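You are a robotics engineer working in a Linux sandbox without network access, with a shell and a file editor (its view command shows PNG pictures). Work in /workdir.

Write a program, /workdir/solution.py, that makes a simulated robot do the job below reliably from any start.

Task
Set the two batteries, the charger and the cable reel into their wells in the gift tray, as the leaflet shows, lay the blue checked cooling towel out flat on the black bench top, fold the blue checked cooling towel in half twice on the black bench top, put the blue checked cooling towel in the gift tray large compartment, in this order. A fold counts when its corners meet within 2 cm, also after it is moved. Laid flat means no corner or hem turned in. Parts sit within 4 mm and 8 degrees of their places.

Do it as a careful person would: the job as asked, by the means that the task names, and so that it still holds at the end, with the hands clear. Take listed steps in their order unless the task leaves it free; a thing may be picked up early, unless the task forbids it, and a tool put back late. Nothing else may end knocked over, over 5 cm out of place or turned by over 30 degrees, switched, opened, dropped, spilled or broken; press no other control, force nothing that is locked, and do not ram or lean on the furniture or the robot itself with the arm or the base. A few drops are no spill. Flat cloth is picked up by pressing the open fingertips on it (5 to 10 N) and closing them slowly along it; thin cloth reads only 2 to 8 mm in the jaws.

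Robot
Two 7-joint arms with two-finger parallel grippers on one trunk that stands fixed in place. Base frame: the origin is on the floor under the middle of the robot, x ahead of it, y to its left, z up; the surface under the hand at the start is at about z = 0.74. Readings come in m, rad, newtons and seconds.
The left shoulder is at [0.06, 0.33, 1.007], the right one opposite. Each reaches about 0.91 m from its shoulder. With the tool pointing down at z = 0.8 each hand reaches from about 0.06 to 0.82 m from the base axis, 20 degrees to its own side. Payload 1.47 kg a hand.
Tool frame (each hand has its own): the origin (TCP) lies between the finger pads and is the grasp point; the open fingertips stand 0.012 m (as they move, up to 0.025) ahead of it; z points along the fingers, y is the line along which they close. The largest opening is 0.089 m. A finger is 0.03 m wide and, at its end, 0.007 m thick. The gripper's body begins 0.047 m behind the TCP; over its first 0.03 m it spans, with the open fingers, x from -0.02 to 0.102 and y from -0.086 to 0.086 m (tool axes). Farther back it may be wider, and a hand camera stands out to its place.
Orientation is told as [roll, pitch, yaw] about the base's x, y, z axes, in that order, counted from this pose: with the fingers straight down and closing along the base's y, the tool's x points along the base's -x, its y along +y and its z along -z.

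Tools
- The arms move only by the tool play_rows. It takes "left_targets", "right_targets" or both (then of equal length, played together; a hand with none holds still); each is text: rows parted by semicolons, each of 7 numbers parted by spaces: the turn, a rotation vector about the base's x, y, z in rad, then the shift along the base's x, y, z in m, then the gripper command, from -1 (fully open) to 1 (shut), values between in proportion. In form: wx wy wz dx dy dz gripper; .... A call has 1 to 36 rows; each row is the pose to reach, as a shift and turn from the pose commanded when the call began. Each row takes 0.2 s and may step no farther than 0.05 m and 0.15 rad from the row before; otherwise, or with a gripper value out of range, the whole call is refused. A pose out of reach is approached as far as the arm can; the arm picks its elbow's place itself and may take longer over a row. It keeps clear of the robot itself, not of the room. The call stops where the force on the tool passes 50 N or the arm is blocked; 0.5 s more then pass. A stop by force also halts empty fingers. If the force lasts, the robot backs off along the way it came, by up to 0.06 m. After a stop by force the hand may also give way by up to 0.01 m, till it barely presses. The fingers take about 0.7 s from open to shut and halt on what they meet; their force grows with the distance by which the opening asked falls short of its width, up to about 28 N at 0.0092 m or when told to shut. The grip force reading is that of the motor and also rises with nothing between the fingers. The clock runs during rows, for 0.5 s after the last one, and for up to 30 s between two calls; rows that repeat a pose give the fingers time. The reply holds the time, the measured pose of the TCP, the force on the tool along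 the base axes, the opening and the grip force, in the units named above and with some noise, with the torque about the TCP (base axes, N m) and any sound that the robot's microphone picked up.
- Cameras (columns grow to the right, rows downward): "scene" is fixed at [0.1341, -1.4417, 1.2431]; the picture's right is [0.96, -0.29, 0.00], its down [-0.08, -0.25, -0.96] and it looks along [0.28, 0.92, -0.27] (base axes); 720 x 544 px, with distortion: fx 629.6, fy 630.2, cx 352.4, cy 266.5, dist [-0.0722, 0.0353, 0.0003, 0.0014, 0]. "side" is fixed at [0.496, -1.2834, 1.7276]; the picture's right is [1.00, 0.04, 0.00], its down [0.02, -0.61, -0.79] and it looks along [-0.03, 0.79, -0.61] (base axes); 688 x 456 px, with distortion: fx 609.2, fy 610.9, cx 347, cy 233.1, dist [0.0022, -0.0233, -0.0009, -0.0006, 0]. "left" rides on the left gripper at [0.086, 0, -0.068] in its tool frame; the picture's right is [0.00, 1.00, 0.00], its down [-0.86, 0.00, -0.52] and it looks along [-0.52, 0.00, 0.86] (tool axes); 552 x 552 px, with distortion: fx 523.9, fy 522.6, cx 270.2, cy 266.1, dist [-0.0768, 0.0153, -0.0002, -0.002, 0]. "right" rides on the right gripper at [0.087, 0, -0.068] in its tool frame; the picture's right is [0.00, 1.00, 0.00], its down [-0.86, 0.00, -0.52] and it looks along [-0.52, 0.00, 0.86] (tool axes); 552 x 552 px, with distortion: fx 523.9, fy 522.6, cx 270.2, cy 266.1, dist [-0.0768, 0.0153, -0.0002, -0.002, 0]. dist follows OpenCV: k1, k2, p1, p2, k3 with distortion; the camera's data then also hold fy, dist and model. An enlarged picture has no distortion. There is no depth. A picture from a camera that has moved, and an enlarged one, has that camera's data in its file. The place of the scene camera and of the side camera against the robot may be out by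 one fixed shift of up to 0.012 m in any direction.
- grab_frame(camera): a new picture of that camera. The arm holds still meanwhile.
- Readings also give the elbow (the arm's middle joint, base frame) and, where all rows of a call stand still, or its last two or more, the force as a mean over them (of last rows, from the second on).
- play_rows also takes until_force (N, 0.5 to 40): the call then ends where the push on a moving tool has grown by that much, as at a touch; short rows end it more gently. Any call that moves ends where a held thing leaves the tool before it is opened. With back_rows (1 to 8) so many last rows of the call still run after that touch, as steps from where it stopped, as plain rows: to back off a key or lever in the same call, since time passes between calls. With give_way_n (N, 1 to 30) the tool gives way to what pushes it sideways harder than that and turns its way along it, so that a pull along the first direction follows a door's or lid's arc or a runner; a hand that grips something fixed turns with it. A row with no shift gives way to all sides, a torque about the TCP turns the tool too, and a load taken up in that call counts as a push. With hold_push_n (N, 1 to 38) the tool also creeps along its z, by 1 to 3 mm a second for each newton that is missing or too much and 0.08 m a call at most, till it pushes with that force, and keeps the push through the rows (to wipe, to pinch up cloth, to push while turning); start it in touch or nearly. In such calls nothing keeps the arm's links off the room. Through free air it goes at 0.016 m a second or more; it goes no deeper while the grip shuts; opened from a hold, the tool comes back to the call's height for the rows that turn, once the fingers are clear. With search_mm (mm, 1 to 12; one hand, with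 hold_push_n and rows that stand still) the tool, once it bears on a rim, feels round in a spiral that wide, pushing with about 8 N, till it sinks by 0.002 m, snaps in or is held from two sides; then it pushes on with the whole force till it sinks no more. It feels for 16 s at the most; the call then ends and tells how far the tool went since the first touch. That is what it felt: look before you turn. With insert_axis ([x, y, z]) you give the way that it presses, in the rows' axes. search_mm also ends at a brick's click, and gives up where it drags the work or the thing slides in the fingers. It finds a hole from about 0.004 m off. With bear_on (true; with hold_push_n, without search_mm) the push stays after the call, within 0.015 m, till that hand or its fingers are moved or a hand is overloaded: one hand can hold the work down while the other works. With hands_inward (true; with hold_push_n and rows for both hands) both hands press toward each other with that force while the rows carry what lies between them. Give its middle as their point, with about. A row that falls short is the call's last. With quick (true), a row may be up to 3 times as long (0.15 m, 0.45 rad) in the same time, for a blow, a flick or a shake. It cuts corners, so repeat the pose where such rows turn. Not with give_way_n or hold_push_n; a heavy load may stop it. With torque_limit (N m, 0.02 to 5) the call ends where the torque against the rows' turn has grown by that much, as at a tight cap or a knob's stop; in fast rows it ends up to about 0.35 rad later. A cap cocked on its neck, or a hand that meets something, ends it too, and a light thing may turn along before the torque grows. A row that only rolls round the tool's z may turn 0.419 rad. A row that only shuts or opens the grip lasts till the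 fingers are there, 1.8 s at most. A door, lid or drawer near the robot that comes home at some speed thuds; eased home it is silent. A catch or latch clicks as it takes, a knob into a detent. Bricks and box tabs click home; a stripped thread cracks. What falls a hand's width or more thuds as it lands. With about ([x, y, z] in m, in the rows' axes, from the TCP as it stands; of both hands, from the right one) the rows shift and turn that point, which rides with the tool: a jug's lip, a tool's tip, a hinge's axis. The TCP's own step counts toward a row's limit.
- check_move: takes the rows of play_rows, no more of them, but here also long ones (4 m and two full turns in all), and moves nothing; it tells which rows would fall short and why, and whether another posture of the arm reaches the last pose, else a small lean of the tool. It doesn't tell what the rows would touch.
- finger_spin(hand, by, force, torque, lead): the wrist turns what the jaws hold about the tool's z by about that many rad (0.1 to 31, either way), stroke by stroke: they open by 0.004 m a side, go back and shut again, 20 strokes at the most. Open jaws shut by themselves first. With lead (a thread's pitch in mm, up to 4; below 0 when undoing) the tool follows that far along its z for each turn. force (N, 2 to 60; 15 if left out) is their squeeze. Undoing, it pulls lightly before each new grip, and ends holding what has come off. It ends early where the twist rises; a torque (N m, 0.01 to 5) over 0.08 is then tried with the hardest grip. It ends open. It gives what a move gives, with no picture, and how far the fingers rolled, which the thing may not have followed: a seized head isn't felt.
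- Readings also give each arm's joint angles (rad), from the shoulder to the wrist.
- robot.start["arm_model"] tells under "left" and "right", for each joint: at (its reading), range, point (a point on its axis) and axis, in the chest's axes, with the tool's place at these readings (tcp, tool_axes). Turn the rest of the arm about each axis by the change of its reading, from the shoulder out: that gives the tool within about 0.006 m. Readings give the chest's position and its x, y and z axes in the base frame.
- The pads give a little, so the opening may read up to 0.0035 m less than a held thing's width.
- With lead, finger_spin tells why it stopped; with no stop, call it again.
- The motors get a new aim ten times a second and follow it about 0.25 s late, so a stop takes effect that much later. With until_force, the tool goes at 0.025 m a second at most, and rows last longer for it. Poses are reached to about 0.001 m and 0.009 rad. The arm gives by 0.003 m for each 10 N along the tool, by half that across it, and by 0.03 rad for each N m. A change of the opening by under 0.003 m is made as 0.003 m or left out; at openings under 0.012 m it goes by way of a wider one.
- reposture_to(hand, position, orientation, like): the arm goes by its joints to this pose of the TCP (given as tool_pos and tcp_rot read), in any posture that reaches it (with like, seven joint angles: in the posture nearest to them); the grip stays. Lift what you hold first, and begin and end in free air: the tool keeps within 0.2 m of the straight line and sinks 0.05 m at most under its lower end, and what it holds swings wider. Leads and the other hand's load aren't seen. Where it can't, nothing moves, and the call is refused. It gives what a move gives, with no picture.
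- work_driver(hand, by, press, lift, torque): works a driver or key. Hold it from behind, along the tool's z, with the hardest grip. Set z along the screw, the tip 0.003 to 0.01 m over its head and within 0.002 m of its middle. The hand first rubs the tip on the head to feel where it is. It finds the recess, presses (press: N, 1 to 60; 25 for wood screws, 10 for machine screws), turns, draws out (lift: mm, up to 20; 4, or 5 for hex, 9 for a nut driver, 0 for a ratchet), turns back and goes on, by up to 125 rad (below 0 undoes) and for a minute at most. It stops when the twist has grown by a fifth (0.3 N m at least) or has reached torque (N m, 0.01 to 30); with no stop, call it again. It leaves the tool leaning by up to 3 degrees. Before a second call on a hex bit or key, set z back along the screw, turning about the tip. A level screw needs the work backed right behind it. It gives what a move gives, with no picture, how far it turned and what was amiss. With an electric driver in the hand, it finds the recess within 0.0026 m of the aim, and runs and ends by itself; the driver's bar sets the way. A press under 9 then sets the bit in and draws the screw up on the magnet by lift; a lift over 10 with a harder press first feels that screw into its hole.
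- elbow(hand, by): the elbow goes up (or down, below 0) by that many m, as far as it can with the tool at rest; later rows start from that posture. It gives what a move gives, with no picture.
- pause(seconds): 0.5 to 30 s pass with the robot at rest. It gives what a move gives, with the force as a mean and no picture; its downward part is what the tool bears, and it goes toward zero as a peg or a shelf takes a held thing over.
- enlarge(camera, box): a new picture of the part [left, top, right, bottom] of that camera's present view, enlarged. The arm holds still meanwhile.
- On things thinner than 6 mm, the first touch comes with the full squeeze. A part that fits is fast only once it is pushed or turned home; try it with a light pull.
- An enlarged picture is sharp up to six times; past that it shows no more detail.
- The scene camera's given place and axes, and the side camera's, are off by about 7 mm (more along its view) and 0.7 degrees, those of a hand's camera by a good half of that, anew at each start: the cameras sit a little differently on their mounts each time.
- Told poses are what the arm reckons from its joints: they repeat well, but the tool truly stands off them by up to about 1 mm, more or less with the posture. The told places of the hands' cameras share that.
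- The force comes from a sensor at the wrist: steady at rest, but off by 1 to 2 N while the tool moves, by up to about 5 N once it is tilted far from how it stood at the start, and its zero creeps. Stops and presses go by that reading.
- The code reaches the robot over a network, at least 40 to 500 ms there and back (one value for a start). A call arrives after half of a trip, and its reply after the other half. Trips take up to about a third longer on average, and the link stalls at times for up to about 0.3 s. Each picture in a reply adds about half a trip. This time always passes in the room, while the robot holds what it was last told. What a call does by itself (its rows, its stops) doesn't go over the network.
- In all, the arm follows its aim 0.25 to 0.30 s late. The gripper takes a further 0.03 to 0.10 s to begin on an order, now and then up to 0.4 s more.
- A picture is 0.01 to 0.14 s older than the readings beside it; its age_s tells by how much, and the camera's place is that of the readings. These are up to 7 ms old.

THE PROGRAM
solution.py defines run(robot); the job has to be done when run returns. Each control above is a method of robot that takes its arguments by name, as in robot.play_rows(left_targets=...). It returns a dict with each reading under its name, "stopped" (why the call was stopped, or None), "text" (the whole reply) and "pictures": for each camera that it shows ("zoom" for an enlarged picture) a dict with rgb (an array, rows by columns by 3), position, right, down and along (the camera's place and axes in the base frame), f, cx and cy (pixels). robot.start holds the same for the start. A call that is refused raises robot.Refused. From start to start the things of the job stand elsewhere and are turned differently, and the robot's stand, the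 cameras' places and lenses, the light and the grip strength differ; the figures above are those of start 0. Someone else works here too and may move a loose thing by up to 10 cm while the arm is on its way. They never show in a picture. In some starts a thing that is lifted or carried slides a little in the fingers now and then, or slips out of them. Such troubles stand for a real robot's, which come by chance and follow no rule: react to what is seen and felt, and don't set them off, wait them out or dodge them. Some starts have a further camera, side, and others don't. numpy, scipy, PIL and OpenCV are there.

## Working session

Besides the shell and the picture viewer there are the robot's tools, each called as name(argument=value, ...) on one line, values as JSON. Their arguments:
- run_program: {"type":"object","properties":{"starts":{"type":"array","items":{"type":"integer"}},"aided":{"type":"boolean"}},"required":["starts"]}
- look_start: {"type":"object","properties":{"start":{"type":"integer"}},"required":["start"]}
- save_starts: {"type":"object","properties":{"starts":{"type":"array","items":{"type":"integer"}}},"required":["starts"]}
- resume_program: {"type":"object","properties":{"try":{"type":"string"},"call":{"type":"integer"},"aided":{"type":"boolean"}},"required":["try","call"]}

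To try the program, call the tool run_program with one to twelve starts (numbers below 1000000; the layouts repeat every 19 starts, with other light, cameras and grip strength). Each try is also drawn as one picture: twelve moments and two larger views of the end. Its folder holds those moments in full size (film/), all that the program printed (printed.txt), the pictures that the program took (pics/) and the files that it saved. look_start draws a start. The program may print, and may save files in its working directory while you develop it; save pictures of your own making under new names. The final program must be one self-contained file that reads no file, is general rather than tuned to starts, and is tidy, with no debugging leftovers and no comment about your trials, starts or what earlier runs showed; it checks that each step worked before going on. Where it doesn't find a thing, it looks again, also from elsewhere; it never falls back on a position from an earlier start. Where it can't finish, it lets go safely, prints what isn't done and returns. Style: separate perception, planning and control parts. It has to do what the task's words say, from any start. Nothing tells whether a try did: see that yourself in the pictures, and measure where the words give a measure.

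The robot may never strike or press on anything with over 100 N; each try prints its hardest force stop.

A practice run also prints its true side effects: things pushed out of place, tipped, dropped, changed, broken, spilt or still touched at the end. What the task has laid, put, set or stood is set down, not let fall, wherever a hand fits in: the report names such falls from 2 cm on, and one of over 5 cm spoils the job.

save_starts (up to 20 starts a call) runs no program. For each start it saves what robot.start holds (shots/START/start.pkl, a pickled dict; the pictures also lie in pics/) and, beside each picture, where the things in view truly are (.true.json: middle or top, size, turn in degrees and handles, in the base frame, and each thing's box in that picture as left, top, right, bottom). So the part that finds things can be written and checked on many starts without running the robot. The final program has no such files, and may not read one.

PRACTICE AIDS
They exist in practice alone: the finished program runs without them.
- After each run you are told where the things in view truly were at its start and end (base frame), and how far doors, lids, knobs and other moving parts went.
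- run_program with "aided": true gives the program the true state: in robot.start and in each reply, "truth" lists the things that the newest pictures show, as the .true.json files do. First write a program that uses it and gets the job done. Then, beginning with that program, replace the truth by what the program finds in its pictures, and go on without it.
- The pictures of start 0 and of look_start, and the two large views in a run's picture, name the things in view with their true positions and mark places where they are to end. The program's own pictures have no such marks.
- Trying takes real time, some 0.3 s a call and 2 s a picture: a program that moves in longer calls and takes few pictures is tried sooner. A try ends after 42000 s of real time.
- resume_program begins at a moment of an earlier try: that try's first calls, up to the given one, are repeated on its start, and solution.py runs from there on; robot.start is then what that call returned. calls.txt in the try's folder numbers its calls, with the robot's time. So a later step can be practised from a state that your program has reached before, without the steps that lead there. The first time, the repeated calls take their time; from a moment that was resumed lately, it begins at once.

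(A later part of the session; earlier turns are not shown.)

```bash
cd /workdir/dev; cat e_cloth.py | tail -n +421
```

```text
        """Takes the left end, both layers of it, onto the right end."""
        cloth, shape = self.cloth, self.sheet.shape
        corner = self.sheet.outermost(shape.corners[0])
        spot, target = (replace(end, p=end.p - 0.012 * corner.edges[0]) for end in map(shape.middle_of, ("left", "right")))
        turn = wrap(angle_of(-target.inward) - angle_of(spot.inward))
        try:
            start = self.take_both_layers("left", spot)
            cloth.carry({"left": fold_arc("left", start, target.p + (TWO_LAYER_GRIP.depth + 0.004) * target.inward, turn,
                                          -0.3 * target.inward, 0.09, 0.02)}, step=0.025)
            cloth.release("left", opening=0.04)
            cloth.last_seen = (shape.middle + target.p) / 2
        except Slipped:
            cloth.let_go()
        self.sheet = cloth.survey(0.4)
        if not self.lies_like(QUARTER, 0.035):
            return False
        self.brush_flap(corner)
        return self.align(QUARTER, [corner]) and self.is_even(self.sheet.outermost(self.sheet.shape.corners[0]))

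    def take_both_layers(self, hand, spot):
        """Pinches an end of the towel until the jaws are full and no layer stays behind. Returns the pose at the pinch."""
        cloth, grip, yaw = self.cloth, TWO_LAYER_GRIP, jaw_yaw(hand, spot)
        cloth.hover_over({hand: grip}, {hand: spot}, {hand: yaw})
        for _ in range(4):
            with contextlib.suppress(Slipped):
                start = cloth.pinch(hand, grip, spot, yaw)
                note("lifted", self.arms.opening(hand) * 1000)
                if self.arms.opening(hand) > 0.0032 and not cloth.sheet(cloth.eyes.look(hand)).covers(spot.p + 0.01 * spot.inward):
                    return start
                note("left behind", _D.n - 1)
                self.arms.move({hand: [start, grip.start(hand, spot, yaw)]}, jaw=0.012)
            grip = replace(grip, thick=grip.thick + 0.0003)
        raise Slipped

    def brush_flap(self, corner):
        """The pinch leaves the flap's hem turned back: one hand holds the towel while the other brushes it out."""
        arms, (hold, strokes) = self.arms, brushing_plan(corner)
        arms.approach({"left": hold.shifted(0.05 * UP)})
        arms.move({"left": hold}, step=0.012)
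        arms.move({"left": hold}, settle=3, hold_push_n=6, bear_on=True)
        for start, end in strokes:
            self.cloth.brush("right", start, end)
        arms.move({"left": arms.pose["left"].at_z(0.85)})

    def is_even(self, corner):
        """Whether the open corner feels as it should: a hidden layer that ends short makes it thin, a tucked one thick."""
        behind, tip, inside = self.cloth.feel_thickness("left", corner, (0.037, 0.02, 0.075))
        return tip > (behind + inside) / 2 + 0.00015 and max(tip, behind) < inside + 0.003

    def align(self, size, lower):
        """Slides the corners that were turned over onto the lower ones, as these were noted. True if they meet.

        After the first fold the top layer is kept a little short, so that the lower one can be seen."""
        layers, distance, play, short = (2, 0.52, 0.008, (0.003, 0.0)) if size is HALF else (4, 0.36, 0.0, (0.002, 0.002))
        for lap in range(5):
            self.sheet = self.cloth.survey(distance, BENCH_Z + 0.0015 * layers)
            if not self.lies_like(size, 0.035):
                return False
            stacks = self.open_corners(size)
            lower = [lower_corner(*stack, noted, play) for stack, noted in zip(stacks, lower)]
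            moves = [(top, goal.p + short - top.p) for (top, _), goal in zip(stacks, lower)]
            note("align", *[(mm(s), t.score, "show", mm(o.edges @ (o.p - t.p))) for (t, s), (_, o) in zip(moves, stacks)])
            moves = {hand: move if move[0].score > 1.0 else (outer, np.zeros(2))
                     for hand, move, (_, outer) in zip(HANDS, moves, stacks)
                     if np.linalg.norm(move[1]) > 0.004 + 0.001 * lap or move[0].score <= 1.0 or size is HALF and not lap}
            if not moves:
                return self.lies_like(size, 0.014) and all(top.gap_to(outer) < 0.014 for top, outer in stacks)
            self.cloth.smooth(moves, layers)
        return False

    def open_corners(self, size):
        """The top and the outermost corner wherever the folded towel's own corners lie on each other, left first."""
        sheet = self.sheet
        near_right, _, _, near_left = sheet.shape.corners
        if size is QUARTER:
            return [sheet.stack_at(near_right, self.phases[3][::-1], 1, 3)]
        right, _, left, _ = sheet.shape.sides - 0.145  # the wider an end, the farther its layers are apart
        return [sheet.stack_at(near_left, self.phases[2][::-1], 1, 2, left),
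                sheet.stack_at(near_right, self.phases[1][::-1], 0, 2, right)]

    def put_in_tray(self):
        """Tows the towel by its closed corner, where all layers hang together. True if it then lies folded in the tray."""
        cloth, bench, shape, hand = self.cloth, self.cloth.bench, self.sheet.shape, "right"
        bench.park("left")
        bench.locate_tray()
        tray = self.area.tray = bench.tray
        corner, bearing = shape.corners[2], angle_of(shape.points[2] - shape.points[0])
        for _ in range(5):
            note("== tow", corner.p, bearing)
            yaws = {hand: jaw_yaw(hand, corner, 1.5 * (tray.yaw + PACKED_BEARING - bearing))}
            try:
                if tray.covers(corner.p, 0.05):
                    self.arms.approach({hand: FOUR_LAYER_GRIP.start(hand, corner, yaws[hand]).shifted(0.075 * UP)})
                    start = cloth.pinch(hand, FOUR_LAYER_GRIP, corner, yaws[hand])
                else:
                    start = cloth.take(FOUR_LAYER_GRIP, {hand: corner}, yaws)[hand]
                cloth.carry({hand: towing_path(hand, start, bearing, tray)}, step=0.025)
                cloth.release(hand, opening=0.04)
            except Slipped:
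                cloth.let_go()
            grip = tips_of(self.arms.pose[hand])[:2]
            bearing += self.arms.pose[hand].yaw - yaws[hand]
            cloth.last_seen = grip - 0.1 * heading(bearing)
            seen = blue_cloth(cloth.view_from_above(hand, cloth.last_seen, 0.38), tray)
            note("packed", _D.n - 1, len(seen) and (bounding_box(seen), room_in_compartment(seen, tray)), tips())
            if not is_folded_twice(seen):
                break
            if room_in_compartment(seen, tray) > -0.025:
                return self.settle_in_tray(hand, seen)
            corner, bearing = leading_corner(seen, grip)
            if not can_pinch(hand, corner, tray, FOUR_LAYER_GRIP):
                break
        return False

    def settle_in_tray(self, hand, seen):
        """Slides the towel clear of the walls. True if it then lies there with its corners together."""
        cloth, tray = self.cloth, self.area.tray
        cloth.last_seen = tray.points([0.0, COMPARTMENT_Y, 0.0])[:2]
        for _ in range(3):
            if room_in_compartment(seen, tray) > 0.006:
                break
            cloth.slide(hand, centring_path(hand, seen, tray))
            seen = blue_cloth(cloth.view_from_above(hand, cloth.last_seen, 0.38), tray)
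            note("centred", _D.n - 1, len(seen) and (bounding_box(seen), room_in_compartment(seen, tray)), tips())
            if not is_folded_twice(seen):
                return False
        corner, _ = leading_corner(seen, tray.points([-0.2, 0.2, 0.0])[:2])
        sheet = cloth.sheet(cloth.view_from_above(hand, corner.p + 0.08 * corner.inward, 0.36), TRAY_FLOOR + 0.006)
        top, outer = sheet.stack_at(corner, self.phases[3][::-1], 1, 3)
        note("in tray", _D.n - 1, mm(outer.edges @ (top.p - outer.p)), top.score, tips())
        return room_in_compartment(seen, tray) > 0.0 and top.score > 0.8 and top.gap_to(outer) < 0.015


# ---------------------------------------------------------------- the whole job

def pack_towel(bench):
    cloth, towed = ClothHandler(bench), False
    for lap in range(5):
        note("== lap", lap)
        if towed or lap and cloth.survey().area < 0.6 * TOWEL_LONG * TOWEL_SHORT:
            cloth.shake_out()
        folder = Folder(cloth, Spreader(cloth).lay_flat(anew=lap > 0))
        towed = folder.fold_twice()
        if towed and folder.put_in_tray():
            return
    raise Unfinished("the towel does not lie folded in the tray")


def set_parts(bench):
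    bench.get_to_know()
    PartSetter(bench).set_all()


def run(robot):
    bench = Bench(robot)
    steps = [("the parts into their wells", set_parts), ("the towel flat, folded twice and into the tray", pack_towel)]
    try:
        while steps:
            steps[0][1](bench)
            del steps[0]
    except (Unfinished, robot.Refused) as trouble:
        print("Not done: %s (%s)" % ("; ".join(name for name, _ in steps), trouble))
    bench.withdraw()
```

```bash
cd /workdir/dev; cat c_cloth.py
```

```text
# ---------------------------------------------------------------- planning: the towel

HANGING = math.hypot(TOWEL_LONG, TOWEL_SHORT)
PACKED_BEARING = -math.atan2(*QUARTER)  # of the folded towel's diagonal toward its closed corner, in the tray


@dataclass
class WorkArea:
    """The free part of the bench, left of the tray, where the towel is laid out with its long edges across."""
    edge: float
    tray: Tray

    @property
    def right(self):
        return self.tray.centre[1] + TRAY_HALF[1]

    @property
    def near(self):
        return max(self.edge + 0.03, 0.275)

    @property
    def far(self):
        return self.near + TOWEL_SHORT

    @property
    def middle(self):
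        """As far from the tray and the leaflet as the right arm's reach to the towel's corners and middle allows."""
        x, y = SHOULDER["right"]
        in_reach = min(y + aside + math.sqrt(max(0.68 ** 2 - (ahead - x) ** 2, 0.0))
                       for ahead, aside in ((self.far, TOWEL_LONG / 2), (self.near + TOWEL_SHORT / 2, 0.0)))
        return max(np.clip(in_reach, self.right + 0.24, self.right + 0.35), 0.03)

    @property
    def centre(self):
        return np.array([self.far - TOWEL_SHORT / 2, self.middle])

    def shows_bench(self, view, points):
        """Which points on the bench are hidden by neither the tray nor the leaflet."""
        free = points[..., 0] > self.edge + 0.002
        for height in (0.0, 0.03, 0.1, 0.2):
            above = points + (view.centre - points) * height / (view.centre[2] - BENCH_Z)
            free &= ~self.tray.covers(above, 0.004) if height < 0.05 else True
            free &= ~self.tray.in_leaflet_zone(above)
        return free


def tip_pose(hand, xy, height, yaw, lean=(0.0, 0.0), opening=0.0):
    """The pose that has the fingertips at this height over a spot on the bench."""
    tips, lead = at_height(xy, BENCH_Z + height), fingertip_lead(opening)
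    pose = within_reach(hand, Pose(tips + lead * UP, yaw, lean, opening))
    return pose.but(p=tips - lead * pose.axes[:, 2])


def tips_of(pose):
    """Where the fingertips are, with their height counted from the bench."""
    return pose.p + fingertip_lead(pose.opening) * pose.axes[:, 2] - BENCH_Z * UP


def jaw_yaw(hand, spot, turn=0.0):
    """The yaw that sets the jaws across the cloth's edge and leaves the wrist most play for a turn."""
    return wrap(angle_of(spot.inward) + math.pi / 2, middle_yaw(hand, spot.p) - turn / 2, math.pi)


def leading_yaw(hand, spot):
    """The yaw that has the inner finger on the side from which the wrist can make every turn of a lay."""
    middle = middle_yaw(hand, spot.p)
    return np.clip(wrap(angle_of(spot.inward) - math.pi / 2, middle), middle - 2.8, middle + 2.8)


@dataclass
class Grip:
    """A way to pinch cloth: the inner finger holds it down while the outer one sweeps its edge up into a loop.

    `depth` is how far inside the edge the inner finger stands, `thick` how thick the cloth lies there,
    `slide` how far that finger first pushes the top layers on, `least` the thinnest catch that will hold,
    and `slack` how far the hand goes inward as it lifts."""
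    opening: float
    depth: float
    push: float
    thick: float
    slide: float = 0.0
    least: float = 0.0015
    slack: float = 0.003

    def deeper(self):
        return replace(self, depth=self.depth + 0.006, least=0.001)

    def pose(self, hand, spot, yaw, opening, height):
        lean = -self.thick / (max(opening, 0.018) + 0.007)
        return tip_pose(hand, spot.p + spot.inward * (self.depth - opening / 2), height, yaw, lean * spot.inward, opening)

    def start(self, hand, spot, yaw):
        return self.pose(hand, spot, yaw, self.opening, 0.005 + self.thick)

    def levelled(self, lever):
        """The grip tipped toward the finger that bears less, given how far inward of their middle the load acts."""
        return replace(self, thick=self.thick + (0.0006 + 0.1 * self.thick) * np.clip((lever - 0.007) / 0.02, -1, 1))

    def closing(self, hand, spot, yaw, height):
        return [self.pose(hand, replace(spot, p=spot.p + self.slide * min(1.0, 2 * share) * spot.inward), yaw, opening,
                          height + 0.0005 * (opening - self.opening) / self.opening)
                for share, opening in np.linspace([0.0, self.opening], [1.0, 0.01 + self.thick], 7)[1:]]


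CORNER_GRIP = Grip(0.05, 0.032, 7, 0.0008)
TIP_GRIP = Grip(0.04, 0.021, 5, 0.0008, least=0.001)  # takes a tip that stands up by its faces
TWO_LAYER_GRIP = Grip(0.06, 0.044, 9, 0.002, slide=0.005, slack=0.012)  # a taut lift would drag the top layer
FOUR_LAYER_GRIP = Grip(0.056, 0.034, 9, 0.004, slide=0.012)  # without the slide, the lower layers hang slack and lag
PLEAT_GRIP = Grip(0.045, 0.0225, 7, 0.0, least=0.001)  # both fingers on the cloth: it takes the top layer only
SMOOTHING_GRIP = Grip(0.014, 0.066, 3, -0.003)  # the inner finger bears, the outer one passes just over the cloth


def far_corner_grips(hand, corner):
    """The grips to try for the first fold.

    A left tip that stands up is taken by its faces: a crease would make it tuck under in the second fold."""
    grips = [CORNER_GRIP, CORNER_GRIP.deeper()]
    return [TIP_GRIP, *grips] if hand == "left" and corner.blunt > 0.003 else grips


def mirrored(p, corner, target):
    """Where a point of the cloth comes to lie when the corner next to it is folded onto another."""
    return target.p + (corner.edges @ (p - corner.p))[::-1] @ target.edges


def smoothing_path(hand, corner, shift, height):
    """The poses that slide the top layer by a shift, hold it there and pass the outer finger over its corner."""
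    grip, yaw = replace(SMOOTHING_GRIP, depth=max(SMOOTHING_GRIP.depth, 2 * corner.blunt + 0.028)), jaw_yaw(hand, corner)
    stations = [(share, grip.opening) for share in np.linspace(0, 1, 6)]
    stations += [(1.0, opening) for opening in np.linspace(grip.opening, 0.086, 11)[1:]]
    return [grip.pose(hand, replace(corner, p=corner.p + share * shift), yaw, opening, height) for share, opening in stations]


def brushing_plan(corner):
    """For the towel folded twice, with this open corner: where the left hand holds it, and the right hand's strokes."""
    def at(depth, across):
        return corner.p + [depth, across] @ corner.edges

    across = corner.edges[1]
    hold = tip_pose("left", at(0.074, 0.16), 0.012, wrap(angle_of(-across), 1.5 * math.pi), 0.45 * across, 0.08)
    strokes = [(at(0.074, 0.085), at(0.074, -0.015)), (at(0.122, 0.09), at(0.122, -0.015)), (at(0.05, 0.085), at(0.0, -0.012))]
    return hold, strokes


def lower_corner(top, outer, noted, play):
    """Where the top layer's corner belongs: on the lower one, which may have slid by `play` since it was noted."""
    showing, lower = outer.edges @ (outer.p - top.p), outer.edges @ (noted.p - top.p)
    depths = np.where(showing < -0.003, np.maximum(showing, lower - play), np.maximum(lower, 0.0))
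    return replace(noted, p=top.p + depths @ outer.edges)


def bearing_point(load, pose):
    """Where, counted from between the fingertips, a load on them (force, torque about the TCP) acts."""
    moment = load[3:] - np.cross(fingertip_lead(pose.opening) * pose.axes[:, 2], load[:3])
    return left_of(moment[:2]) / max(load[2], 2.0)


def can_pinch(hand, spot, tray, grip=CORNER_GRIP):
    """Whether the hand reaches the spot upright, and its fingers find level ground there."""
    pose = grip.start(hand, spot, jaw_yaw(hand, spot))
    fingers = pose.p[:2] + np.array([[x, y] for x in np.linspace(-0.018, 0.018, 19) for y in np.linspace(-0.045, 0.045, 46)]
                                    ) @ np.array([left_of(spot.inward), spot.inward])
    return np.linalg.norm(pose.lean) < grip.thick / grip.opening + 0.025 and tray.ground_under(fingers).max() <= TRAY_FLOOR


def pleat_spot(cloth, tray):
    """A hand and a place well inside the towel's outline where it can pinch."""
    outline = np.float32(cv2.convexHull(np.float32(cloth)))
    for p in sorted(cloth[::23], key=lambda p: -cv2.pointPolygonTest(outline, tuple(p), True)):
        for hand in sorted(HANDS, key=lambda hand: np.linalg.norm(p - SHOULDER[hand])):
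            spot = Corner(p, heading(tray.yaw))
            if can_pinch(hand, spot, tray, PLEAT_GRIP):
                return hand, spot
    return None, None


def side_by_side(xy, height, span, yaws):
    return {hand: tip_pose(hand, (xy[0], xy[1] + SIDE[hand] * span / 2), height, yaws[hand]) for hand in HANDS}


def as_paths(stations):
    return {hand: [poses[hand] for poses in stations] for hand in stations[0]}


def laying_line(start, end, length):
    """Places and heights along which a hanging cloth is laid down, dragging its lower end a little."""
    way = unit(end - start)
    return [(start, length + 0.03), (end - way * length, length - 0.01), (end - way * 0.03, 0.04), (end, 0.006)]


def fold_arc(hand, start, goal, turn, lean, rise, end_height):
    """The poses that take a held edge over to its goal, too low to lift the crease."""
    stations = ((0.06, 0.3 * rise, 0.0), (0.25, 0.8 * rise, 0.3), (0.5, rise, 0.6), (0.75, 0.8 * rise, 0.9),
                (0.92, 0.35 * rise, 1.0), (1.0, end_height, 1.0))
    origin = tips_of(start)[:2]
    return [tip_pose(hand, origin + (goal - origin) * share, height, start.yaw + turn * min(1.0, share / 0.9), lean * tip)
            for share, height, tip in stations]


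def trailer_track(hand, first, bearing, last, final):
    """The places and bearings of a grip that tows a trailer between two states, steering as gently as its reach allows."""
    shares, drawbar = np.linspace(0, 1, 80), 0.14

    def track(values):
        steering, step = np.interp(shares, [0.0, 0.06, 0.25, 0.42, 0.6, 0.8, 1.0], [0.0, *values[1:]]), values[0] / len(shares)
        bearings = bearing + np.cumsum(step * np.sin(steering) / drawbar)
        return first + step * np.cumsum(heading(bearings + steering).T, axis=0), bearings, steering

    def costs(values):
        places, bearings, steering = track(values)
        too_far = np.maximum(np.linalg.norm(places - SHOULDER[hand], axis=1) - 0.71, 0.0)
        return np.concatenate([2000 * (places[-1] - last), [200 * (bearings[-1] - final), 10 * values[0]], 100 * too_far,
                               steering ** 3 * np.where(steering > 0, 4.0, 1.0)])

    turn = np.clip(-1.5 * (bearing + 1.6), -1.0, 0.3)
    guess = [np.linalg.norm(last - first) + 0.1 * abs(bearing - final), turn, turn, turn, 0.0, 0.5, 0.5]
    values = least_squares(costs, guess, bounds=([0.0] + [-1.5] * 6, [1.5] * 7)).x
    return *track(values)[:2], values[0]


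def towing_path(hand, start, bearing, tray):
    """The poses that tow the folded towel by its closed corner into the large compartment.

    Its edges stay taut only while it is steered gently and kept low; else its layers shift or its sides curl under."""
    last, final = tray.points([0.078, -0.013, 0.0])[:2], tray.yaw + PACKED_BEARING - 0.04
    places, bearings, length = trailer_track(hand, tips_of(start)[:2], bearing, last, final)
    poses, count = [], len(places)
    for k in np.linspace(0, count - 1, 2 + round(length / 0.018)).round().astype(int)[1:]:
        run, left = length * (k + 1) / count, length * (count - 1 - k) / count
        off_tray = np.max(np.abs(tray.local(places[k])) - TRAY_HALF)
        height = min(np.interp(off_tray, [0.04, 0.11], [0.065, 0.02]), 0.03 + 0.35 * left, 0.025 + 0.7 * run)
        lean = min(4.0 * height, run / 0.3) * heading(bearings[k])
        poses.append(tip_pose(hand, places[k], height, start.yaw + bearings[k] - bearing, lean))
    return poses


def centring_path(hand, cloth, tray):
    """The poses in which both fingers, pressing on the folded towel, slide it to the middle of the large compartment."""
    middle, lie, _, _ = bounding_box(cloth)
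    goal, turn = tray.points([0.0, COMPARTMENT_Y, 0.0])[:2], wrap(tray.yaw - lie, 0.0, math.pi)
    yaw = jaw_yaw(hand, Corner(middle, heading(lie)))
    return [tip_pose(hand, middle + share * (goal - middle), 0.014, yaw + share * turn, opening=0.07) for share in np.linspace(0, 1, 9)]


def near_corners(sheet, area):
    """The two corners at the ends of the near long edge, by hand, if they are to be seen."""
    corners = [corner for corner in sheet.corners if corner.score > 0.6]
    if sheet.shape and sheet.area > 0.8 * TOWEL_LONG * TOWEL_SHORT:
        corners += [corner for corner in sheet.shape.corners if corner.blunt < 0.03]
    for left, right in itertools.permutations(corners, 2):
        across = angle_of(left.p - right.p)
        if (abs(left.gap_to(right) - TOWEL_LONG + 0.02) < 0.04 and math.sin(across) > 0.3
                and left.inward @ heading(across - 2.36) > 0.9 and right.inward @ heading(across - 0.79) > 0.9
                and can_pinch("left", left, area.tray) and can_pinch("right", right, area.tray)):
            return {"left": left, "right": right}
    return None


def lies_on_top(sheet, corner):
    """Whether, of a towel folded along a diagonal, the half with its near right corner is the upper one."""
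    along = heading(angle_of(corner.inward) + math.pi / 4)
    other = heading(angle_of(along) - 0.29)
    overlap = corner.p + 0.15 * along - 0.08 * left_of(along)
    strengths = [np.abs(sheet.check_waves(overlap - 0.045 * (way - left_of(way)), way, -left_of(way), 0.09)).sum()
                 for way in (along, other)]
    note("on top", strengths)
    return strengths[0] > strengths[1]
```

```bash
cd /workdir/dev; cat b_cloth.py
```

```text
# ---------------------------------------------------------------- perception: the towel

TOWEL_LONG, TOWEL_SHORT = 0.395, 0.295
FLAT, HALF, QUARTER = (TOWEL_SHORT, TOWEL_LONG), (0.148, TOWEL_LONG), (0.149, 0.2)  # depth and width on the bench
CHECK = 0.03
CLOTH_Z = BENCH_Z + 0.001


def find_bench_edge(view):
    """How far ahead the bench begins, as told by the brown strip along its edge. None if that is not seen."""
    ahead = np.arange(0.12, 0.6, 0.002)
    x, y = np.meshgrid(ahead, view.on_level(view.middle, BENCH_Z)[0, 1] + np.linspace(-0.1, 0.1, 51), indexing="ij")
    points = np.dstack([x, y, np.full(x.shape, BENCH_Z)])
    red, _, blue = np.moveaxis(view.sample(points), -1, 0)
    brown = ndimage.uniform_filter1d(np.median((red - blue) / (red + blue + 10), axis=1), 3)
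    ridge = (brown - np.maximum(np.roll(brown, 6), np.roll(brown, -6))) * (view.shows(points, 15).mean(axis=1) > 0.7)
    return ahead[ridge.argmax()] if ridge.max() > 0.05 else None


@dataclass(eq=False)
class Corner:
    """A corner of the towel's outline. `blunt` is how much of its tip is missing (m)."""
    p: np.ndarray
    inward: np.ndarray
    blunt: float = 0.0
    score: float = 0.0

    @property
    def edges(self):
        """The directions in which its two edges leave it, counter-clockwise."""
        return np.array([heading(angle_of(self.inward) + turn) for turn in (-math.pi / 4, math.pi / 4)])

    def gap_to(self, other):
        return np.linalg.norm(self.p - other.p)


@dataclass
class Shape:
    """The four-sided figure that an outline follows, counter-clockwise from its near right corner.

    `ragged` is how far the outline strays from its sides, away from the corners."""
    corners: list
    ragged: float

    @property
    def points(self):
        return np.array([corner.p for corner in self.corners])

    @property
    def middle(self):
        return self.points.mean(axis=0)

    @property
    def sides(self):
        return np.linalg.norm(np.roll(self.points, -1, axis=0) - self.points, axis=1)

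    def middle_of(self, side):
        """The middle of a side, facing inward."""
        index = ("right", "far", "left", "near").index(side)
        a, b = self.points[index], self.points[(index + 1) % 4]
        return Corner((a + b) / 2, left_of(unit(b - a)))

    def is_like(self, size, slack=0.012):
        """Whether it is a neat rectangle of this depth and width."""
        return np.abs(self.sides - size * 2).max() < slack and self.ragged < 0.8 * slack


def fit_line(points):
    """A point on the best line through some points, its direction from first to last, and the scatter."""
    middle = points.mean(axis=0)
    _, spread, axes = np.linalg.svd(points - middle, full_matrices=False)
    return middle, axes[0] * np.sign(axes[0] @ (points[-1] - points[0])), spread[1] / math.sqrt(len(points))


def crossing(a, along_a, b, along_b):
    return a + along_a * ((b - a) @ left_of(along_b)) / (along_a @ left_of(along_b))


class Sheet:
    """The towel as one picture shows it, mapped onto a level plane. `allowed` tells where it may lie."""
    SPACING = 0.002

    def __init__(self, view, allowed, z=CLOTH_Z):
        self.view, self.z = view, z
        middle = view.on_level(view.middle, z)[0]
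        self.cell = max(np.linalg.norm(at_height(middle, z) - view.centre) / 480, 0.0005)
        self.origin = middle - 340 * self.cell
        grid = self.origin + self.cell * np.stack(np.meshgrid(np.arange(680), np.arange(680)), axis=-1)
        grid = np.dstack([grid, np.full(grid.shape[:2], z)])
        self.rgb = cv2.GaussianBlur(view.sample(grid), (0, 0), 0.8)
        self.known = view.shows(grid) & allowed(grid)
        self.blueness = (self.rgb[..., 2] - self.rgb[..., 0]) / (self.rgb[..., 2] + self.rgb[..., 0] + 20)
        self.mask = self._segment()
        self.area = self.mask.sum() * self.cell ** 2
        self.outline, self.sure = self._trace()

    def _segment(self):
        blue = self.known & (self.blueness > 0.17) & (self.rgb[..., 2] > 50)
        if blue.sum() < 100:
            return np.zeros_like(blue)
        light = self.rgb[..., 2]
        size = round(0.07 / self.cell) | 1
        near = cv2.dilate(blue.astype(np.uint8), np.ones((size, size))) > 0
        ground = self._ground_light(self.known & ~near)
        level = ground + 0.4 * (np.median(light[blue]) - ground)
        mask = self.known & near & ((light > level) | (self.blueness > 0.12) & (light > (level + ground) / 2))
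        labels, count = ndimage.label(cv2.morphologyEx(mask.astype(np.uint8), cv2.MORPH_OPEN, np.ones((3, 3))))
        if not count:
            return np.zeros_like(blue)
        return ndimage.binary_fill_holes(labels == 1 + np.argmax(ndimage.sum(blue, labels, range(1, count + 1))))

    def _ground_light(self, bare):
        """How light the bench is at each place, glare included, as told by the bare stretches around it."""
        light = self.rgb[..., 2]
        usual = np.median(light[bare]) if bare.any() else 40.0
        total, weight = (ndimage.uniform_filter(image, round(0.11 / self.cell)) for image in (light * bare, 1.0 * bare))
        return np.clip((total + 0.01 * usual) / (weight + 0.01), usual, usual + 60)

    def _trace(self):
        """The outline, counter-clockwise at even spacing, and where it is not just the end of the view."""
        contours, _ = cv2.findContours(self.mask.astype(np.uint8), cv2.RETR_EXTERNAL, cv2.CHAIN_APPROX_NONE)
        if self.area < 4e-4:
            return np.zeros((0, 2)), np.zeros(0, bool)
        cells = max(contours, key=len).reshape(-1, 2)[::-1]
        points = self.origin + self.cell * ndimage.gaussian_filter1d(cells.astype(float), 1.0, axis=0, mode="wrap")
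        run = np.concatenate([[0], np.cumsum(np.linalg.norm(np.diff(points, axis=0), axis=1))])
        at = np.arange(0, run[-1], self.SPACING)
        outline = np.column_stack([np.interp(at, run, points[:, k]) for k in (0, 1)])
        return outline, self.value(cv2.erode(self.known.astype(np.uint8), np.ones((7, 7))), outline) > 0

    def lies_as(self, other):
        return np.linalg.norm(self.outline.mean(axis=0) - other.outline.mean(axis=0)) < 0.003

    def covers(self, p):
        return self.value(ndimage.uniform_filter(self.mask.astype(float), round(0.012 / self.cell)), p) > 0.5

    def value(self, image, points):
        cells = np.clip(np.round((np.asarray(points) - self.origin) / self.cell).astype(int), 0, len(image) - 1)
        return image[cells[..., 1], cells[..., 0]]

    def check_waves(self, p, first, second, size=CHECK):
        """The check's waves along two directions in a square patch: size near 1 where it lies flat and square."""
        steps = np.arange(0.002, 0.002 + size, 0.001) + 0.0005
        patch = self.value(self.blueness, p + steps[:, None, None] * first + steps[:, None] * second)
        patch = (patch - patch.mean()) / (patch.std() + 1e-3)
        wave = np.exp(-2j * math.pi * steps / CHECK)
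        return 2.3 * np.array([(patch.mean(axis=1) * wave).mean(), (patch.mean(axis=0) * wave).mean()]) * math.sqrt(2)

    def corner_at(self, index, skip, span):
        """The corner formed by the outline's stretches before and after a point, if they are square."""
        lines = []
        for way in (1, -1):
            at = (index + way * np.arange(round(skip / self.SPACING), round(span / self.SPACING) + 1)) % len(self.outline)
            if not self.sure[at].all():
                return None
            lines.append(fit_line(self.outline[at]))
        (a, first, rough_a), (b, second, rough_b) = lines
        skew = wrap(angle_of(second) - angle_of(first) - math.pi / 2)
        if abs(skew) > 0.4 or max(rough_a, rough_b) > 0.0015:
            return None
        p, inward = crossing(a, first, b, second), unit(first + second)
        score = np.abs(self.check_waves(p, first, second)).min() - 1.2 * abs(skew) - 250 * max(rough_a, rough_b)
        return Corner(p, inward, self.bluntness(p, inward), score)

    def bluntness(self, p, inward):
        offsets = self.outline - p
        return max(0.0, np.min(offsets[np.linalg.norm(offsets, axis=1) < 0.06] @ inward, initial=0.06))

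    def corners(self):
        """The outline's square corners at which the check runs with both edges, best first."""
        count, found = len(self.outline), []
        if count < 60:
            return []
        before, after = self.outline - np.roll(self.outline, 15, axis=0), np.roll(self.outline, -15, axis=0) - self.outline
        turn = np.arctan2(before[:, 0] * after[:, 1] - before[:, 1] * after[:, 0], np.sum(before * after, axis=1))
        for index in np.flatnonzero(turn > 0.7)[::2]:
            for skip, span, handicap in ((0.005, 0.03, 0.1), (0.006, 0.05, 0.0), (0.02, 0.06, 0.1)):
                corner = self.corner_at(index, skip, span)
                if corner and corner.blunt < 0.03:
                    found.append(replace(corner, score=corner.score - handicap))
        found.sort(key=lambda corner: -corner.score)
        best = []
        for corner in found:
            if corner.score > -0.2 and all(np.linalg.norm(corner.p - other.p) > 0.025 for other in best):
                best.append(corner)
        return best

    def corner_near(self, guess):
        """The outline's corner that matches a guess, or else the guess."""
        return next((corner for corner in self.corners if corner.score > 0.4 and corner.gap_to(guess) < 0.015
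                     and corner.inward @ guess.inward > 0.9), guess)

    def corner_phases(self):
        """For each corner of the flat towel, the phases with which the check's waves leave it along its edges."""
        points, sides = self.shape.points, []
        for a, b in zip(points, np.roll(points, -1, axis=0)):
            along = unit(b - a)
            sides.append(np.mean([self.check_waves(a + along * at, along, left_of(along), 2 * CHECK)[1]
                                  for at in np.arange(CHECK, np.linalg.norm(b - a) - 3 * CHECK, CHECK)]))
        return [np.angle([sides[k - 1], sides[k]]) for k in range(4)]

    def corner_by_check(self, guess, phases):
        """Where, within half a check of a guess, the top layer's check has its corner. A bent tip does not affect this."""
        corner, skip = guess, 0.014
        for _ in range(2):
            middle = corner.p + (skip + CHECK) * corner.edges.sum(axis=0)
            turned = [Corner(middle, heading(angle_of(guess.inward) + turn)) for turn in np.arange(-0.25, 0.26, 0.01)]
            waves = [self.check_waves(middle - CHECK * c.edges.sum(axis=0), *c.edges, 2 * CHECK) for c in turned]
            best, wave = max(zip(turned, waves), key=lambda pair: np.abs(pair[1]).sum())
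            depth = wrap(CHECK + (np.angle(wave) - phases) * CHECK / (2 * math.pi), best.edges @ (middle - guess.p), CHECK)
            corner = Corner(middle - depth @ best.edges, best.inward, score=np.abs(wave).min())
        return corner

    def edge_near(self, p, across, along):
        """How far `across` from a point the cloth begins, on a short stretch `along` from there. This also holds in the tray."""
        steps = np.arange(-0.035, 0.025, 0.0005)
        points = p + steps[:, None, None] * across + np.arange(0.012, 0.047, 0.001)[:, None] * along
        blue = np.percentile(self.value(self.blueness, points), 65, axis=1)
        ground = max(blue[:6].mean(), 0.0)
        blur = 5.0 * (self.cell - 0.0007)
        return blur + steps[np.argmax(blue > ground + 0.3 * (np.percentile(blue[-60:], 15) - ground) + 0.02)]

    def outermost(self, corner):
        """The corner that the edges of all layers together make near a given one."""
        depths = [self.edge_near(corner.p, *edges) for edges in (corner.edges, corner.edges[::-1])]
        return Corner(corner.p + depths @ corner.edges, corner.inward)

    def stack_at(self, guess, phases, edge, checks, behind=0.007):
        """At a corner where layers lie on each other: the top layer's corner and the outermost one.

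        The top layer's check is followed along one `edge` from some `checks` away, where its crease keeps it in place.
        Along that edge, its corner is taken to lie about so far `behind` the outermost one."""
        outer = self.outermost(self.outermost(guess))
        along, across = outer.edges[edge], outer.edges[1 - edge]
        start = outer.p + (checks * CHECK + behind) * along
        top = replace(outer, p=start + (self.edge_near(start, across, along) + 0.002) * across)
        for _ in range(checks):
            top = self.corner_by_check(top, phases)
            top.p -= CHECK * top.edges[edge]
        return self.corner_by_check(top, phases), outer

    def tip_at(self, p):
        """The outline's point `p` as a corner that faces the cloth around it."""
        cloth = self.origin + self.cell * np.argwhere(self.mask)[::7, ::-1]
        return Corner(p, unit((cloth[np.linalg.norm(cloth - p, axis=1) < 0.05] - p).sum(axis=0)))

    def tip_farthest_from(self, p):
        tip = self.tip_at(self.outline[np.argmax(np.linalg.norm(self.outline - p, axis=1))])
        return next((corner for corner in self.corners if corner.score > 0.6 and corner.gap_to(tip) < 0.02), tip)

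    def shape(self):
        """The four-sided figure that fits the outline, or None where that is nothing like a rectangle."""
        if len(self.outline) < 60:
            return None
        box = cv2.minAreaRect(np.float32(self.outline * 1000))
        if self.area < 0.75e-6 * box[1][0] * box[1][1]:
            return None
        points = cv2.boxPoints(box).astype(float) / 1000
        points = points[np.argsort([angle_of(p - points.mean(axis=0)) for p in points])]
        for band in (0.04, 0.012, 0.006):
            lines, ragged = [], 0.0
            for a, b in zip(points, np.roll(points, -1, axis=0)):
                along, off = ((self.outline - a) @ np.column_stack([unit(b - a), left_of(unit(b - a))])).T
                beside = (along > 0.022) & (along < np.linalg.norm(b - a) - 0.022) & (off < 0.06)
                near = np.flatnonzero(beside & (np.abs(off) < band))
                if len(near) < 12:
                    return None
                lines.append(fit_line(self.outline[near[np.argsort(along[near])]])[:2])
                ragged = max(ragged, np.abs(off[beside]).max())
            points = np.array([crossing(*lines[k - 1], *lines[k]) for k in range(4)])
        inwards = [unit(lines[k][1] - lines[k - 1][1]) for k in range(4)]
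        return Shape([Corner(p, inward, self.bluntness(p, inward)) for p, inward in zip(points, inwards)], ragged)


def blue_cloth(view, tray):
    """Points on the towel's blue checks. Unlike a Sheet, this also holds on the light ground of the tray."""
    cells = np.stack(np.meshgrid(np.arange(-150, 151), np.arange(-150, 151)), axis=-1)
    points = view.on_level(view.middle, BENCH_Z)[0] + 0.002 * cells
    points = np.dstack([points, np.full(points.shape[:2], TRAY_FLOOR + 0.005)])
    red, _, blue = np.moveaxis(view.sample(points, cv2.GaussianBlur(view.rgb, (0, 0), 1.2)), -1, 0)
    among_wells = tray.covers(points, 0.01) & (tray.local(points)[..., 1] < DIVIDER_Y - 0.004)
    mask = (blue - red > 0.1 * (blue + red + 40)) & view.shows(points) & ~among_wells & ~tray.in_leaflet_zone(points)
    mask = cv2.morphologyEx(mask.astype(np.uint8), cv2.MORPH_OPEN, disc(3))
    labels, count = ndimage.label(cv2.morphologyEx(mask, cv2.MORPH_CLOSE, disc(13)))
    return max((points[labels == label][:, :2] for label in range(1, count + 1)), key=len, default=np.zeros((0, 2)))


def is_folded_twice(cloth):
    if len(cloth) < 1000:
        return False
    _, _, length, width = bounding_box(cloth)
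    return -0.025 < length - QUARTER[1] < 0.022 and -0.025 < width - QUARTER[0] < 0.022


def room_in_compartment(cloth, tray):
    """How far the towel stays clear of the large compartment's walls; below 0 where it reaches over them."""
    return np.min(COMPARTMENT_HALF - np.abs(tray.local(cloth) - [0.0, COMPARTMENT_Y]))


def leading_corner(cloth, near):
    """The corner of a folded towel that is nearest to a place, and the bearing of the diagonal toward it."""
    middle, lie, length, width = bounding_box(cloth)
    along, across = (way * np.sign(way @ (near - middle)) for way in (heading(lie), left_of(heading(lie))))
    diagonal = along * length + across * width
    return Corner(middle + diagonal / 2, -unit(along + across)), angle_of(diagonal)
```

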